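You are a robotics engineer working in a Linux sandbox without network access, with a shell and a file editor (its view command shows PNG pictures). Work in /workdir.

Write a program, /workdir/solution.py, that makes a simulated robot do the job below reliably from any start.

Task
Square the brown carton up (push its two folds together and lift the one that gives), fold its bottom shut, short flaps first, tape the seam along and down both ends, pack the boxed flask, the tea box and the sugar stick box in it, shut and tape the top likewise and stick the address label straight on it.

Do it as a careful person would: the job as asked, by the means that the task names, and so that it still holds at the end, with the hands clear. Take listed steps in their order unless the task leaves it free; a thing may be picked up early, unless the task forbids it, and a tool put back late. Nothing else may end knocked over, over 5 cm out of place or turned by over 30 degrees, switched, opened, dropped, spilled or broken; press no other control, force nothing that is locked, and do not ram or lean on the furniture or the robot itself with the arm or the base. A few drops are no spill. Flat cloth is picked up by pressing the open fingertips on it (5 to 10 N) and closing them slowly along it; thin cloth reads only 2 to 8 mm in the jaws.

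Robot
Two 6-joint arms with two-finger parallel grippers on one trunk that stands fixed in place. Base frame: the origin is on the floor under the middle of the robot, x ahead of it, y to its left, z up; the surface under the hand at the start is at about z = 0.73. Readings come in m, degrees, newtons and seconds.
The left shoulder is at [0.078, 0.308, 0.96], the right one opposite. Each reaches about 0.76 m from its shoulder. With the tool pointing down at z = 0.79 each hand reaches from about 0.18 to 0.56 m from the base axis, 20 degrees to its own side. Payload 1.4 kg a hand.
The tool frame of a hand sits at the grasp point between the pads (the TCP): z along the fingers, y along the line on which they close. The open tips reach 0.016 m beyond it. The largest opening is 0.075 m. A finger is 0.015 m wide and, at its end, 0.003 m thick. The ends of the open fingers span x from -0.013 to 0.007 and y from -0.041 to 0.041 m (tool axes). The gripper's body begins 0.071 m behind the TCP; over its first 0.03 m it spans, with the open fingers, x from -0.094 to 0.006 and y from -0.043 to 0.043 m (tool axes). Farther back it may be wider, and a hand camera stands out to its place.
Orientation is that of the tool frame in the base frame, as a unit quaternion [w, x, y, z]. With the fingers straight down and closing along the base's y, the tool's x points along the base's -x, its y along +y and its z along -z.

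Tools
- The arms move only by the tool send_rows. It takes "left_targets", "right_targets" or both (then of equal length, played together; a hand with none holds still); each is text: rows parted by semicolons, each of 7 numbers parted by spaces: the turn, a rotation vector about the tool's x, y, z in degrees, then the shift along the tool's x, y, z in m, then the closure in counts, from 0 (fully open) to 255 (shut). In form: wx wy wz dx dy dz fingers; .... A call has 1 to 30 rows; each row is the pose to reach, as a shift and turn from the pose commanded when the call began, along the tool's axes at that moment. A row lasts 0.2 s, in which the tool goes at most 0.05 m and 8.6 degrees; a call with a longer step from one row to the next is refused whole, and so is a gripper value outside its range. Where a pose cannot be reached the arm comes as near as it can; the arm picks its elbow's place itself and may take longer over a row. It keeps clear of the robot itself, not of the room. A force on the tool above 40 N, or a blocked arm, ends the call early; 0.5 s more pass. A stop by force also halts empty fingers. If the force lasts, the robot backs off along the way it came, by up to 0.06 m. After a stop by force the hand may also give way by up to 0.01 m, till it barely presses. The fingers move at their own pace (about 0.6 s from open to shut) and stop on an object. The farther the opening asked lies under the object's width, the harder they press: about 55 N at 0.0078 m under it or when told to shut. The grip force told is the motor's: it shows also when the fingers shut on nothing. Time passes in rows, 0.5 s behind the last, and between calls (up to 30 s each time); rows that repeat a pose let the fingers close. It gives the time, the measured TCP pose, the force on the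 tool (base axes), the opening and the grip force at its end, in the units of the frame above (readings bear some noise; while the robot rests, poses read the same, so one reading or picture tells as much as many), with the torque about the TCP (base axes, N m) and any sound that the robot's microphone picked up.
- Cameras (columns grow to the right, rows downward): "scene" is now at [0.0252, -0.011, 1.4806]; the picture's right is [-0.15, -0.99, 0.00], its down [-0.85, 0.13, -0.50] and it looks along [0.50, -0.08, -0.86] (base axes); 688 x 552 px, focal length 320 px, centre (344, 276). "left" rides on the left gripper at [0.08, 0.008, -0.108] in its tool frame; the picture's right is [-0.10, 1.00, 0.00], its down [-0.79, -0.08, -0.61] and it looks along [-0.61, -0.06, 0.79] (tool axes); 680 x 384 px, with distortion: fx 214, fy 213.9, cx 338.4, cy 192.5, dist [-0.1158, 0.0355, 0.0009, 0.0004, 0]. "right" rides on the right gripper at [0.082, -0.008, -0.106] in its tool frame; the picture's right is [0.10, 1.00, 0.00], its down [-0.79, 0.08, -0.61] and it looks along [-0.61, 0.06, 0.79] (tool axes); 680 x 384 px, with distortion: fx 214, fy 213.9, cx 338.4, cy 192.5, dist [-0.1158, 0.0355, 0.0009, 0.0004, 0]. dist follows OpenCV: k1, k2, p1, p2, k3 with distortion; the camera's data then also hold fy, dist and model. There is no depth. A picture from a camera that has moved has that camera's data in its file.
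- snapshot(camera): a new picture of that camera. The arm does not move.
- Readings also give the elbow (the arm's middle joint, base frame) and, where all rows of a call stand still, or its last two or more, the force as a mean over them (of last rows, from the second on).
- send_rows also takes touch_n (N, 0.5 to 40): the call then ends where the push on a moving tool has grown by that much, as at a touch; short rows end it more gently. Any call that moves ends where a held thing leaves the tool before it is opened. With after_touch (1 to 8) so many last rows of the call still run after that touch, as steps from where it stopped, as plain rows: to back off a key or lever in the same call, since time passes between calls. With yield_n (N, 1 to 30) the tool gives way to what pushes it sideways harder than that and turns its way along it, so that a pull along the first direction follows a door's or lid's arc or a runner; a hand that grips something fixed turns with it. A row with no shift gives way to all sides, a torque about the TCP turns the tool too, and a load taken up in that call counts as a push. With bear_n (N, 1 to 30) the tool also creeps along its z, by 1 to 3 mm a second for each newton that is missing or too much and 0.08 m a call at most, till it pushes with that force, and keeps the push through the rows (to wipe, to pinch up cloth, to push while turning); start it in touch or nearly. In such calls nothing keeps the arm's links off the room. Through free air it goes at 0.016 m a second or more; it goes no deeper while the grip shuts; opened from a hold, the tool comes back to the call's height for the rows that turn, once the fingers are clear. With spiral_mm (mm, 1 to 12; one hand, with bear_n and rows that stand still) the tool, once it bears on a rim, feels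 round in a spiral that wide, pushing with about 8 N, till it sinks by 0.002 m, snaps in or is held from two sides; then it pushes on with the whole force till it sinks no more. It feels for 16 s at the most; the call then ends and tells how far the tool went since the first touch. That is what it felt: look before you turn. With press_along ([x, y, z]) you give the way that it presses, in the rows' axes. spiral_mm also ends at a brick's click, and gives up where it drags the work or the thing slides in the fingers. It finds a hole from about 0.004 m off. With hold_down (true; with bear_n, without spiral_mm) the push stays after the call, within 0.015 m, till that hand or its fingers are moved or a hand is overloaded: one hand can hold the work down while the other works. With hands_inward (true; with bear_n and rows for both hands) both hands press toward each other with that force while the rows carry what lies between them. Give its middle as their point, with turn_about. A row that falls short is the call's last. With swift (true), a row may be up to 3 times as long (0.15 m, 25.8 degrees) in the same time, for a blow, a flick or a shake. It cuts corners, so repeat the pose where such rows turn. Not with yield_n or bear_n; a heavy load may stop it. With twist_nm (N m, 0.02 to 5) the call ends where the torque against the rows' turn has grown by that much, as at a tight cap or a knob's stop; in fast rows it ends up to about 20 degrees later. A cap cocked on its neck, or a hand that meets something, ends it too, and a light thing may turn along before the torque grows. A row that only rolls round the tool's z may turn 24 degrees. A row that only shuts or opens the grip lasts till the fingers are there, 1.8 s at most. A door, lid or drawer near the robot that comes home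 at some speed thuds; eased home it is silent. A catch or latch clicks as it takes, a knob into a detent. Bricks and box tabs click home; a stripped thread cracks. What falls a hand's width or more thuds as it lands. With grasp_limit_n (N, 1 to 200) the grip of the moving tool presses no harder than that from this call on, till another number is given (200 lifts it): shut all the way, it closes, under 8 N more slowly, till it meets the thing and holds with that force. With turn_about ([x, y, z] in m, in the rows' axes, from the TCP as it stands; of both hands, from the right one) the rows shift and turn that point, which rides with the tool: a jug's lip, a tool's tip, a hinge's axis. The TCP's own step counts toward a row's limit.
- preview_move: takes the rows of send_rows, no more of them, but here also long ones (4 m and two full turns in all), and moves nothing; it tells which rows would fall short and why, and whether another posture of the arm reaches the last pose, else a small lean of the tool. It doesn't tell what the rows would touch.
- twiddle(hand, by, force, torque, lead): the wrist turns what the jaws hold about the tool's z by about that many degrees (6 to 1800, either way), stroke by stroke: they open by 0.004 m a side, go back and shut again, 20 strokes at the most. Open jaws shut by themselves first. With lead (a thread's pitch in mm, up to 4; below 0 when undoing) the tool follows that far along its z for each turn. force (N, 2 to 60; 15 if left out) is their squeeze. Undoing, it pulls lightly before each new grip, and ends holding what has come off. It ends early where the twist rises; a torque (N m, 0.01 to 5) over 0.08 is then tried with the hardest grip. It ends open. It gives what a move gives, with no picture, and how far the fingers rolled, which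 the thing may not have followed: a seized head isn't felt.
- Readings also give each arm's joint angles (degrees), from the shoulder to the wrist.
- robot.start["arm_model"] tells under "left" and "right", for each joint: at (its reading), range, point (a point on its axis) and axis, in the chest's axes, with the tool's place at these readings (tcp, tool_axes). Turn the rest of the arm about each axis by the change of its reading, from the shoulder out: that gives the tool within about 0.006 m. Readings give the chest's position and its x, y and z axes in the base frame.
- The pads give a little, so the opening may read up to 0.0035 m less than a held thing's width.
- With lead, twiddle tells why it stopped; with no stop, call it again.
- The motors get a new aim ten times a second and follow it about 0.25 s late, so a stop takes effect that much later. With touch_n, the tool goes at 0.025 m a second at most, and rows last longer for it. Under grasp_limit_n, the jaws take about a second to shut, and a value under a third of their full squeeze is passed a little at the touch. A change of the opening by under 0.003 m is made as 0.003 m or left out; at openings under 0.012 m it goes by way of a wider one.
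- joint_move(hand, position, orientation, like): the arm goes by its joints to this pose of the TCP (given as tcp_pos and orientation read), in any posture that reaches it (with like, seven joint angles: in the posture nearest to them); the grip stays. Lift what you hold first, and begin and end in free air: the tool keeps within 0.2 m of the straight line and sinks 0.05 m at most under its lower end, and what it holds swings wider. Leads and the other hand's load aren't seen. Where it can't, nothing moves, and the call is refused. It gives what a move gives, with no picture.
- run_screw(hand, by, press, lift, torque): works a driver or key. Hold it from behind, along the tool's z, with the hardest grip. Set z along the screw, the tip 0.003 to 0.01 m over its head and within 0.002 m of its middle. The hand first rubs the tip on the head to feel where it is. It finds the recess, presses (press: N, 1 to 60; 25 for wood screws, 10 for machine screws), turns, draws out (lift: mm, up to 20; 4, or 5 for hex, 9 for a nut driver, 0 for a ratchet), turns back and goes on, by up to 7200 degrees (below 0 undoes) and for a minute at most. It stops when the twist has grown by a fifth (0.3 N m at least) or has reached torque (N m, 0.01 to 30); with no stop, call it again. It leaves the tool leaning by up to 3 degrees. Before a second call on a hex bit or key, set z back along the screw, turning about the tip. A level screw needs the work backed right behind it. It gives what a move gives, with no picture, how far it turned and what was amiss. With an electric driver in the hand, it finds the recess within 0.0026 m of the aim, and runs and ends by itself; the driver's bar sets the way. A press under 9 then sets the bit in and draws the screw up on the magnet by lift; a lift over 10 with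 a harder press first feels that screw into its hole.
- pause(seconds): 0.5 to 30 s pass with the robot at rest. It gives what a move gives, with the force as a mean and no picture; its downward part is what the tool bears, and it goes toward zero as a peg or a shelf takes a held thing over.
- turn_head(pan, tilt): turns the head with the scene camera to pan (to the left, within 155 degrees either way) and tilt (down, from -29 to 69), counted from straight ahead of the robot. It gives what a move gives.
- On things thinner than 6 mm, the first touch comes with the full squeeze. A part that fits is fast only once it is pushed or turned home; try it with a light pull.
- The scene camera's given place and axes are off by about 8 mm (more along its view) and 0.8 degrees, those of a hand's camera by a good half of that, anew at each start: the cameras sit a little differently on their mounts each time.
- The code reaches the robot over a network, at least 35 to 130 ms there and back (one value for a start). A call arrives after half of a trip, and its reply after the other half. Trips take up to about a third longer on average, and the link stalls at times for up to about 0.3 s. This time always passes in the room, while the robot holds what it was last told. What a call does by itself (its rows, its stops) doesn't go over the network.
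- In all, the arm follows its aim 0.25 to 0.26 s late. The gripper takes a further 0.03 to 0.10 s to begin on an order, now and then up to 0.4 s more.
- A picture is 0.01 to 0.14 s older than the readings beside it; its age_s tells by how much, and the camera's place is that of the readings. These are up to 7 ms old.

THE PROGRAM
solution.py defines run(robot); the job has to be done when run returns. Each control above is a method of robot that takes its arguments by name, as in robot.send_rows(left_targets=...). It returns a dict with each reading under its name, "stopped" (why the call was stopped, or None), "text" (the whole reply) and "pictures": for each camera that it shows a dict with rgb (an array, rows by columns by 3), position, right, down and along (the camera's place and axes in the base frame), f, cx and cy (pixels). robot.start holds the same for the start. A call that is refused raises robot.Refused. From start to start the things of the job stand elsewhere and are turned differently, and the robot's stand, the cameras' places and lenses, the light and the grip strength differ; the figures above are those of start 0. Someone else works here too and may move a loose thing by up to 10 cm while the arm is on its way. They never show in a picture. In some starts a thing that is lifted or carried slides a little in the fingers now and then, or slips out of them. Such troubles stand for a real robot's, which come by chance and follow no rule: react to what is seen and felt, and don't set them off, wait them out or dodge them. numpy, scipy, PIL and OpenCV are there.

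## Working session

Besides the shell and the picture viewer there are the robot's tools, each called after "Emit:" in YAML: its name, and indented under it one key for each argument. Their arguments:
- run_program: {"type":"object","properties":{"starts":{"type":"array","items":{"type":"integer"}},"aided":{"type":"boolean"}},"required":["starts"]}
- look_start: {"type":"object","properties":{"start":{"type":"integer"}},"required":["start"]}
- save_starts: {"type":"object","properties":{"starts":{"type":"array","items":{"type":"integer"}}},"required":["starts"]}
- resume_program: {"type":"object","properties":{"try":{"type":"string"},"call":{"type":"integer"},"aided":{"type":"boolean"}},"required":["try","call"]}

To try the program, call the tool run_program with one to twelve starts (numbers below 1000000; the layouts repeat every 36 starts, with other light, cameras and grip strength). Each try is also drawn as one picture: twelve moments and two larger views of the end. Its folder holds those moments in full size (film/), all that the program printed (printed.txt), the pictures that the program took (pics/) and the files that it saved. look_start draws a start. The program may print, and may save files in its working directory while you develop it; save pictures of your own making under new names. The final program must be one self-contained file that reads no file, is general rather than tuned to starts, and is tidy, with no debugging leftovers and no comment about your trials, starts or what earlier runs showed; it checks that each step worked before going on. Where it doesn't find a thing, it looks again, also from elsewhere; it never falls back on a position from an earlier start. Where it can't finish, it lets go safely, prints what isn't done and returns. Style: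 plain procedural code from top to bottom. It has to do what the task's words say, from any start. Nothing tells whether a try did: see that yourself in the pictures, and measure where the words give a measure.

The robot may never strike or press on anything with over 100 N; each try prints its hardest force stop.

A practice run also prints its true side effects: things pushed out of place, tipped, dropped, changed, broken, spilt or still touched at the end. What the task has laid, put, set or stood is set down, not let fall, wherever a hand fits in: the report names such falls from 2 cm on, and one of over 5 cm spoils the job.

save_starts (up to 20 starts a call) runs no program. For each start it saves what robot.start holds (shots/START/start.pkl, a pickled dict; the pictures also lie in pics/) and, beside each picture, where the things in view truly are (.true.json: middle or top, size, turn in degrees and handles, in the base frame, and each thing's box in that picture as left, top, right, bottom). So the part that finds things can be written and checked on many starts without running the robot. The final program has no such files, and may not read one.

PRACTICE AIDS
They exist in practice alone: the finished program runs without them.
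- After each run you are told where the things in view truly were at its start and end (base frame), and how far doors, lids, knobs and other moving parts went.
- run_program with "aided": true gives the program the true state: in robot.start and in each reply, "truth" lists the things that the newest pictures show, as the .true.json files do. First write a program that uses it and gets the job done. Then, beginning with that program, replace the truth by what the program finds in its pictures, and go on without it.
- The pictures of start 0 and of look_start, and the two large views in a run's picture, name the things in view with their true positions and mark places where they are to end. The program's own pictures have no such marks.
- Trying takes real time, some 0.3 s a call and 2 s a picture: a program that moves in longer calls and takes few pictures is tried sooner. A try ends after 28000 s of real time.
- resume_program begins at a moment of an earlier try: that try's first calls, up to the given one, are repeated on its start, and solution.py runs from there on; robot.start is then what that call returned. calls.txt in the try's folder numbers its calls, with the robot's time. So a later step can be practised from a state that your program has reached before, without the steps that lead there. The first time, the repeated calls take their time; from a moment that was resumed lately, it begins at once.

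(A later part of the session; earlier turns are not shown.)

View /workdir/v/a.png

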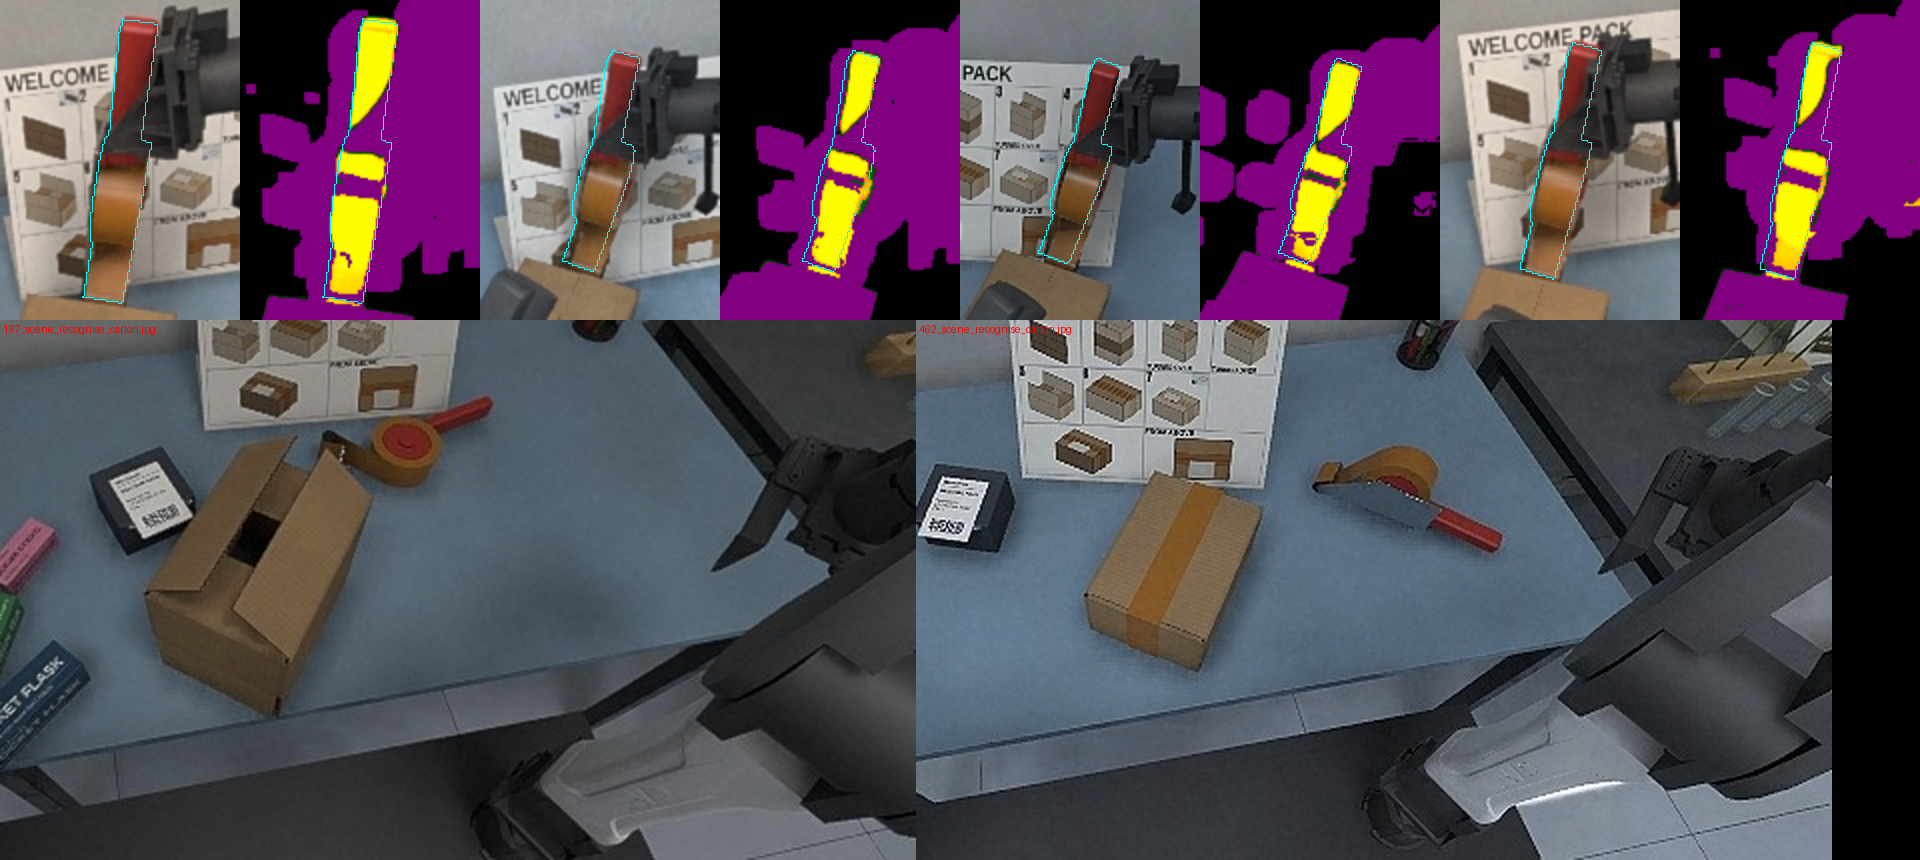

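```bash
cd /workdir; ls; wc -l src/*.py
```

```text
__pycache__
dev
pics
runs
shots
solution.py
src
src_ctx12
start0
v
   430 src/1_arm.py
   504 src/2_vision.py
   208 src/3_things.py
   223 src/4_erect.py
   421 src/5_close.py
    72 src/6_pack.py
    91 src/7_label.py
   144 src/8_plan.py
    63 src/9_run.py
  2156 total
```

```bash
cd /workdir; grep -n "^def \|^[A-Z_]* = " src/*.py | cut -c1-150
```

```text
src/1_arm.py:15:TABLE = 0.73
src/1_arm.py:16:HANDS = ("left", "right")
src/1_arm.py:17:SIDE = {"left": 1.0, "right": -1.0}
src/1_arm.py:18:CHANCE = np.random.default_rng(0)
src/1_arm.py:20:STATE = {}   # the robot, its last reply and what has been learnt about the cameras and the table
src/1_arm.py:21:ARMS = {}    # for each hand: its calibration, the way it was last sent to and what it holds
src/1_arm.py:22:THINGS = {}  # for each thing on the table: the middle of its footprint, its yaw and its size
src/1_arm.py:23:PLAN = {}    # for each stage of the job: the place on the table at which the arms can do it
src/1_arm.py:24:DONE = set()
src/1_arm.py:31:def check(worked, complaint):
src/1_arm.py:38:def cos(degrees):
src/1_arm.py:42:def sin(degrees):
src/1_arm.py:46:def heading(degrees):
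src/1_arm.py:50:def wrap(degrees, period=360):
src/1_arm.py:54:def turn(axis, degrees):
src/1_arm.py:61:def rotvec(axes):
src/1_arm.py:65:def tool(yaw, pitch, roll=0.0):
src/1_arm.py:70:def on_table(x, y):
src/1_arm.py:74:def block(centre, size):
src/1_arm.py:78:def posed(parts, x, y, yaw):
src/1_arm.py:83:def blend(one, other, part):
src/1_arm.py:88:def apart(one, other):
src/1_arm.py:93:def gap(one, other):
src/1_arm.py:103:LIMITS = np.array([[-148, 173], [-88, 118], [2, 175], [-88, 88], [2, 178], [-118, 118]], float)
src/1_arm.py:104:SAFE_LIMITS = LIMITS + [[0, 0], [0, 0], [18, 0], [0, 0], [0, 0], [0, 0]]
src/1_arm.py:105:STIFFNESS = np.array([80.0, 80, 80, 10, 10, 10])
src/1_arm.py:106:FELL_SHORT = " hand out of reach, approached as far as the arm can"
src/1_arm.py:107:TIP = np.array([0, 0, 0.016])
src/1_arm.py:108:WIDE = 0.075
src/1_arm.py:109:HAND_BALLS = np.array([[-0.003, 0, 0.006, 0.011], [-0.01, 0, -0.018, 0.02], [-0.02, 0, -0.042, 0.03], [-0.058, 0, -0.052, 0.028],
src/1_arm.py:113:TRUNK = [(on_table(0.04, 0), 0, (0.24, 0.86, 0.14)), (on_table(0, 0), 0, (0.14, 0.14, 0.8)),
src/1_arm.py:117:def root(hand):
src/1_arm.py:121:def forward(hand, q):
src/1_arm.py:133:def inverse(hand, p, R):
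src/1_arm.py:152:def spare(hand, q):
src/1_arm.py:157:def wind_up(hand, q, wrench):
src/1_arm.py:170:def way(p, R, width=None, push=(0, 0, 0), at=None, twist=(0, 0, 0)):
src/1_arm.py:176:def read_pose(hand):
src/1_arm.py:181:def joints(hand):
src/1_arm.py:186:def pose(hand):
src/1_arm.py:191:def point_of(hand, spot):
src/1_arm.py:196:def lag(hand):
src/1_arm.py:201:def skew(hand):
src/1_arm.py:206:def opening(hand):
src/1_arm.py:210:def command(hand, p, R, wrench):
src/1_arm.py:218:def trim(*hands):
src/1_arm.py:225:def untrim(*hands):
src/1_arm.py:230:def rows_for(paths, speed, spin):
src/1_arm.py:246:def follow(paths, speed=0.2, spin=40.0, **options):
src/1_arm.py:273:def settle(hand):
src/1_arm.py:283:def resume_after_stop(moving):
src/1_arm.py:294:def move(hand, *path, **options):
src/1_arm.py:298:def both(*makers, **options):
src/1_arm.py:302:def body(hand, q, width, held):
src/1_arm.py:313:def present_body(hand):
src/1_arm.py:317:def room(middles, radii, things):
src/1_arm.py:329:def obstacles(*but):
src/1_arm.py:333:def route(hand, start, end):
src/1_arm.py:372:def travel(hand, goal):
src/1_arm.py:392:def resting(hand):
src/1_arm.py:397:def at_rest(hand):
src/1_arm.py:401:def rest(*hands):
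src/1_arm.py:408:def arms_apart(left, right):
src/1_arm.py:418:def ease(hand, ways, things, held=()):
src/2_vision.py:4:NEUTRAL = (0.18, -0.13)
src/2_vision.py:5:BROWN = (0.38, -0.43)
src/2_vision.py:6:ORANGE = (0.6, -0.83)
src/2_vision.py:7:PLATE = block((0.039, 0, 0.87), (0.238, 0.856, 0))
src/2_vision.py:8:FINGERS = [np.array(part) / 1000 for part in (
src/2_vision.py:15:def project(view, points):
src/2_vision.py:20:def on_level(view, pixels, z):
src/2_vision.py:25:def corrected(view, error):
src/2_vision.py:30:def carried(view, old, new):
src/2_vision.py:36:def develop(picture, camera):
src/2_vision.py:53:def look(camera="scene"):
src/2_vision.py:73:def distance(view, colour):
src/2_vision.py:77:def tinted(view, colour):
src/2_vision.py:87:def without_print(evidence, width):
src/2_vision.py:97:def in_front(view, points):
src/2_vision.py:101:def outline(view, parts):
src/2_vision.py:109:def edge_points(view, parts, evidence, reach):
src/2_vision.py:135:def fit(scenes, guess, spread, reaches=(10, 6, 3, 2)):
src/2_vision.py:158:def climb(view, model, evidence, guess, spread):
src/2_vision.py:182:def locate(view, model, evidence, guesses, spread):
src/2_vision.py:196:def blobs(view, evidence, z, count=2):
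src/2_vision.py:207:BOXES = {"flask": ((0.17, 0.054, 0.054), (-0.13, 0.07)), "tea": ((0.115, 0.052, 0.042), (-0.27, -0.46)), "sugar": ((0.11, 0.045, 0
src/2_vision.py:208:ROLL = np.array([[0.033 + 0.055 * cos(a), 0.0075 + 0.055 * sin(a), w] for a in range(0, 360, 20) for w in (-0.024, 0.024)])
src/2_vision.py:209:GUN = [ROLL, block((-0.09, -0.018, 0), (0.126, 0.022, 0.03))]
src/2_vision.py:210:LABEL = block((-0.026, 0, 0.075), (0.114, 0.076, 0))
src/2_vision.py:211:LEAFLET = np.array([[-0.0965, -0.21, 0], [-0.0965, 0.21, 0], [0.06, -0.21, 0.265], [0.06, 0.21, 0.265]])
src/2_vision.py:212:FLAT = [np.array([[u + du, v, np.interp(v, (0.035, 0.203), (0.0135, 0.0055))] for du in (0, 0.091) for v in strip])
src/2_vision.py:216:def shape(name, view):
src/2_vision.py:239:def locate_handle(view):
src/2_vision.py:251:def find(name, view):
src/2_vision.py:273:def find_edges(view):
src/2_vision.py:282:def survey(*needed):
src/2_vision.py:297:def glance():
src/2_vision.py:308:RIM = {"bottom up": 0.187, "upright": 0.105}
src/2_vision.py:309:LYING = {"lying": (0.273, 0.247, 0.177), "on end": (0.193, 0.177, 0.247)}
src/2_vision.py:310:FLAP = 0.085
src/2_vision.py:314:def carton_parts(form, shear, folds):
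src/2_vision.py:327:def carton_at(form, place, folds=OPEN):
src/2_vision.py:332:def note_carton(form, place, folds=OPEN):
src/2_vision.py:337:def on_rim(form, place):
src/2_vision.py:341:def drawings(view):
src/2_vision.py:347:def match_carton(view, form, folds, wide):
src/2_vision.py:362:def accept_carton(match, form, x):
src/2_vision.py:369:def find_carton(folds=None):
src/2_vision.py:379:def confirm_carton():
src/2_vision.py:393:def sprung_back():
src/2_vision.py:398:def plausible(view, match, form, x):
src/2_vision.py:408:def recognise_carton():
src/2_vision.py:429:LOOKS = {"left": [((0.30, 0.12, 0.90), (-25, 85, 0)), ((0.42, 0.10, 0.88), (-40, 60, 0)), ((0.40, 0.20, 0.90), (20, 75, 0)),
src/2_vision.py:435:def calibrate_scene():
src/2_vision.py:446:def take_looks(hand):
src/2_vision.py:456:def calibrate_arm(hand, looks, home):
src/2_vision.py:487:def get_bearings():
src/3_things.py:4:WEIGHT = {"flask": 2.5, "tea": 0.7, "sugar": 1.0, "gun": 3.8}
src/3_things.py:5:GUN_BALLS = np.array([[0.033, 0.0075, 0.029, 0.06], [0.1, -0.035, 0.029, 0.036], [0.135, -0.045, 0.029, 0.03],
src/3_things.py:7:HANDLE = np.array([-0.052, -0.018, 0.026])
src/3_things.py:8:FOR_TAPING = ("gun", HANDLE, tool(180, 105))
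src/3_things.py:11:def box_grasp(name, pitch, ahead):
src/3_things.py:15:def holding(grasp, origin, axes, width=0.0, borne=1.0, push=(0, 0, 0), at=(0, 0, 0)):
src/3_things.py:23:def over(grasp, place, rise, width=0.0, borne=0.0):
src/3_things.py:27:def cover(grasp, size=None):
src/3_things.py:37:def grasp_ease(hand, grasp, place, things):
src/3_things.py:41:def pick_up(hand, grasp, yaw):
src/3_things.py:67:def vacant(place, size):
src/3_things.py:71:def put_down(hand, place):
src/3_things.py:89:def put_back(hand):
src/3_things.py:97:def let_go(hand):
src/3_things.py:108:def gun_grasp(start, goal, things):
src/3_things.py:118:def lead_gun(options, width, force):
src/3_things.py:133:def draw_gun():
src/3_things.py:144:def roll_gun():
src/3_things.py:152:def shift_gun(goal):
src/3_things.py:171:def dragging(place, spot, rise=0.0, push=(0, 0, 0)):
src/3_things.py:178:def drag(start, goal, spots, press):
src/3_things.py:197:def slide_to(goal):
src/4_erect.py:5:SPAN = 0.41
src/4_erect.py:6:LEFT_EDGE = np.array([0, -0.003, 0.016])
src/4_erect.py:7:RIGHT_EDGE = np.array([0, 0.0128, 0.016])
src/4_erect.py:8:FOR_TURNING = {"left": (0.16, 0.008, -50), "right": (-0.08, 0.013, 0)}
src/4_erect.py:11:def at_left_fold(flat, out=0.0, rise=0.0, push=0.0, down=0.0):
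src/4_erect.py:18:def at_right_fold(flat, span, tilt, push=0.0, down=0.0, rise=0.0):
src/4_erect.py:26:def opened_to(flat, angle):
src/4_erect.py:37:def tube_of(flat):
src/4_erect.py:41:def turning_ease(places, things):
src/4_erect.py:45:def squaring_ease(flat, things):
src/4_erect.py:51:def pop_open(flat):
src/4_erect.py:78:def over_fold(flat, out, first):
src/4_erect.py:92:def square_carton():
src/4_erect.py:115:def standing_up(form, start, goal, swing, k, pitch, flap, part, rise=0.0, back=0.0, width=0.0):
src/4_erect.py:126:def standing_ease(form, start, goal, things, first=0):
src/4_erect.py:133:def stand_up(goal):
src/4_erect.py:155:def stand_bottom_up():
src/4_erect.py:160:HIGH_HOLD = ((0, 0.045, 0.035), (0, 0, 0.035, 3))
src/4_erect.py:161:LOW_HOLD = ((0, 0.028, 0.005), (0, 0, 0, 5))
src/4_erect.py:162:TIPPING = ((10, 0, 0.005, 5), (25, 0, 0.005, 5), (45, 0, 0.005, 5), (60, 0, 0.012, 5), (90, 0, 0.04, 5))
src/4_erect.py:165:def pivot(start, goal, k):
src/4_erect.py:171:def swept(start, goal):
src/4_erect.py:177:def tumbling(hand, start, goal, k, out=0.0, rise=0.0, push=0.0):
src/4_erect.py:186:def tumbling_ease(start, goal, stages, things):
src/4_erect.py:190:def lay_on_end():
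src/4_erect.py:219:def stand_upright():
src/5_close.py:5:LAST = 72
src/5_close.py:8:def at_box(hand, box, place, toe, lean, spin=0, width=0.0, spot=(0.003, 0, 0.016), push=(0, 0, 0), twist=0.0):
src/5_close.py:17:def on_short_flap(hand, box, up, width, pull=0.0):
src/5_close.py:21:def behind_short_flap(hand, box, angle, radius, push=0.0, off=0.004):
src/5_close.py:27:def on_long_flap(box, side, angle, width=0.0, down=4.0, twist=0.45, out=0.0, rise=0.0):
src/5_close.py:33:def edge_on(box, place, toe, lean, down=0.0, back=0.0):
src/5_close.py:38:def on_far_flap(box, up, down=0.0):
src/5_close.py:42:def across(box, up, down=0.0, along=-0.02):
src/5_close.py:48:def astride(box, up, down=0.0, out=0.0):
src/5_close.py:53:def pinching_ease(box, things):
src/5_close.py:57:def folding_ease(box, things):
src/5_close.py:64:def bend(flaps, angle):
src/5_close.py:69:def square_by_short_flaps(box, goal):
src/5_close.py:85:def fold_short_flaps():
src/5_close.py:108:def pinch_long_flap(box, side, angle, out=0.0):
src/5_close.py:114:def steer(box, goal, *hold):
src/5_close.py:119:def steer_back():
src/5_close.py:132:def roll_long_flap(box, side, angles, out=0.0):
src/5_close.py:138:def fold_long_flaps():
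src/5_close.py:171:def hold_shut(box):
src/5_close.py:199:ROLLER = np.array([0.1415, -0.0505, 0.029])
src/5_close.py:200:LOOSE_TAPE = np.array([[x, y, z] for x, y in ((0.075, 0.04), (0.06, 0.03), (0.15, -0.042), (0.14, -0.055)) for z in (0.005, 0.053)]
src/5_close.py:201:WALL = 0.1355
src/5_close.py:204:def rolling(box, along, up, tilt, ahead=0.0, down=0.0, aside=0.0, grasp=FOR_TAPING):
src/5_close.py:214:def roller_on(box):
src/5_close.py:221:def steadying(box, up, down=0.0):
src/5_close.py:227:def beside(box):
src/5_close.py:231:def taping_ease(box, things):
src/5_close.py:241:def roll(box, *stages, speed=0.05):
src/5_close.py:248:def note_slip():
src/5_close.py:267:def start_strip(box):
src/5_close.py:293:def mount_edge(box, wall):
src/5_close.py:305:def run_strip(box, wall):
src/5_close.py:329:def end_strip(box, start):
src/5_close.py:349:def bare_length(view, box, path):
src/5_close.py:357:def before_first_wall(box):
src/5_close.py:364:def missing_tape():
src/5_close.py:374:def ready_gun():
src/5_close.py:382:def hold_sealed():
src/5_close.py:391:def well_taped():
src/5_close.py:395:def shut_and_tape(end):
src/5_close.py:414:def return_gun():
src/6_pack.py:5:LANES = {"flask": (0.015, 0.02, (0.035, 0.054, 0.051), 22), "tea": (0.035, 0.003, (-0.015, 0.007, 0.003), 14),
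src/6_pack.py:9:def packing_grasp(name):
src/6_pack.py:13:def packing_yaw(name, things):
src/6_pack.py:20:def in_carton(grasp, size, place, along, across, rise, tilt, width=0.0, borne=1.0):
src/6_pack.py:28:def packing_ease(place, things):
src/6_pack.py:37:def pack(name):
src/7_label.py:3:def pinching(tip, yaw, pitch, width=0.0):
src/7_label.py:8:def at_feeder(label, inward, up=0.0, width=0.0):
src/7_label.py:14:def on_lid(box, along, up):
src/7_label.py:19:def laying(box, along, up, pitch, width=0.0):
src/7_label.py:23:def dabbing(box, along, up, down=0.0, width=0.0):
src/7_label.py:28:def labelling_ease(place, things):
src/7_label.py:35:def find_label(view, guess, z):
src/7_label.py:45:def take_label():
src/7_label.py:67:def stick_label():
src/8_plan.py:3:def clear(thing, things, overhang):
src/8_plan.py:10:def choose(stage, x, y, yaw, turns, *ratings, span=0.12):
src/8_plan.py:28:def squaring_zone(flat):
src/8_plan.py:32:def make_plan():
src/8_plan.py:77:def parked(name, things, zones):
src/8_plan.py:84:def zones_carton(zones):
src/8_plan.py:88:def shifting_grasp(name, goal, things):
src/8_plan.py:103:def parking_moves(zones):
src/8_plan.py:126:def prepare(*needed):
src/9_run.py:3:STEPS = [("find the things", get_bearings, lambda: "bearings" in DONE),
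src/9_run.py:15:ATTEMPTS = 6
src/9_run.py:18:def begin(robot):
src/9_run.py:29:def stand_back():
src/9_run.py:40:def run(robot):
```

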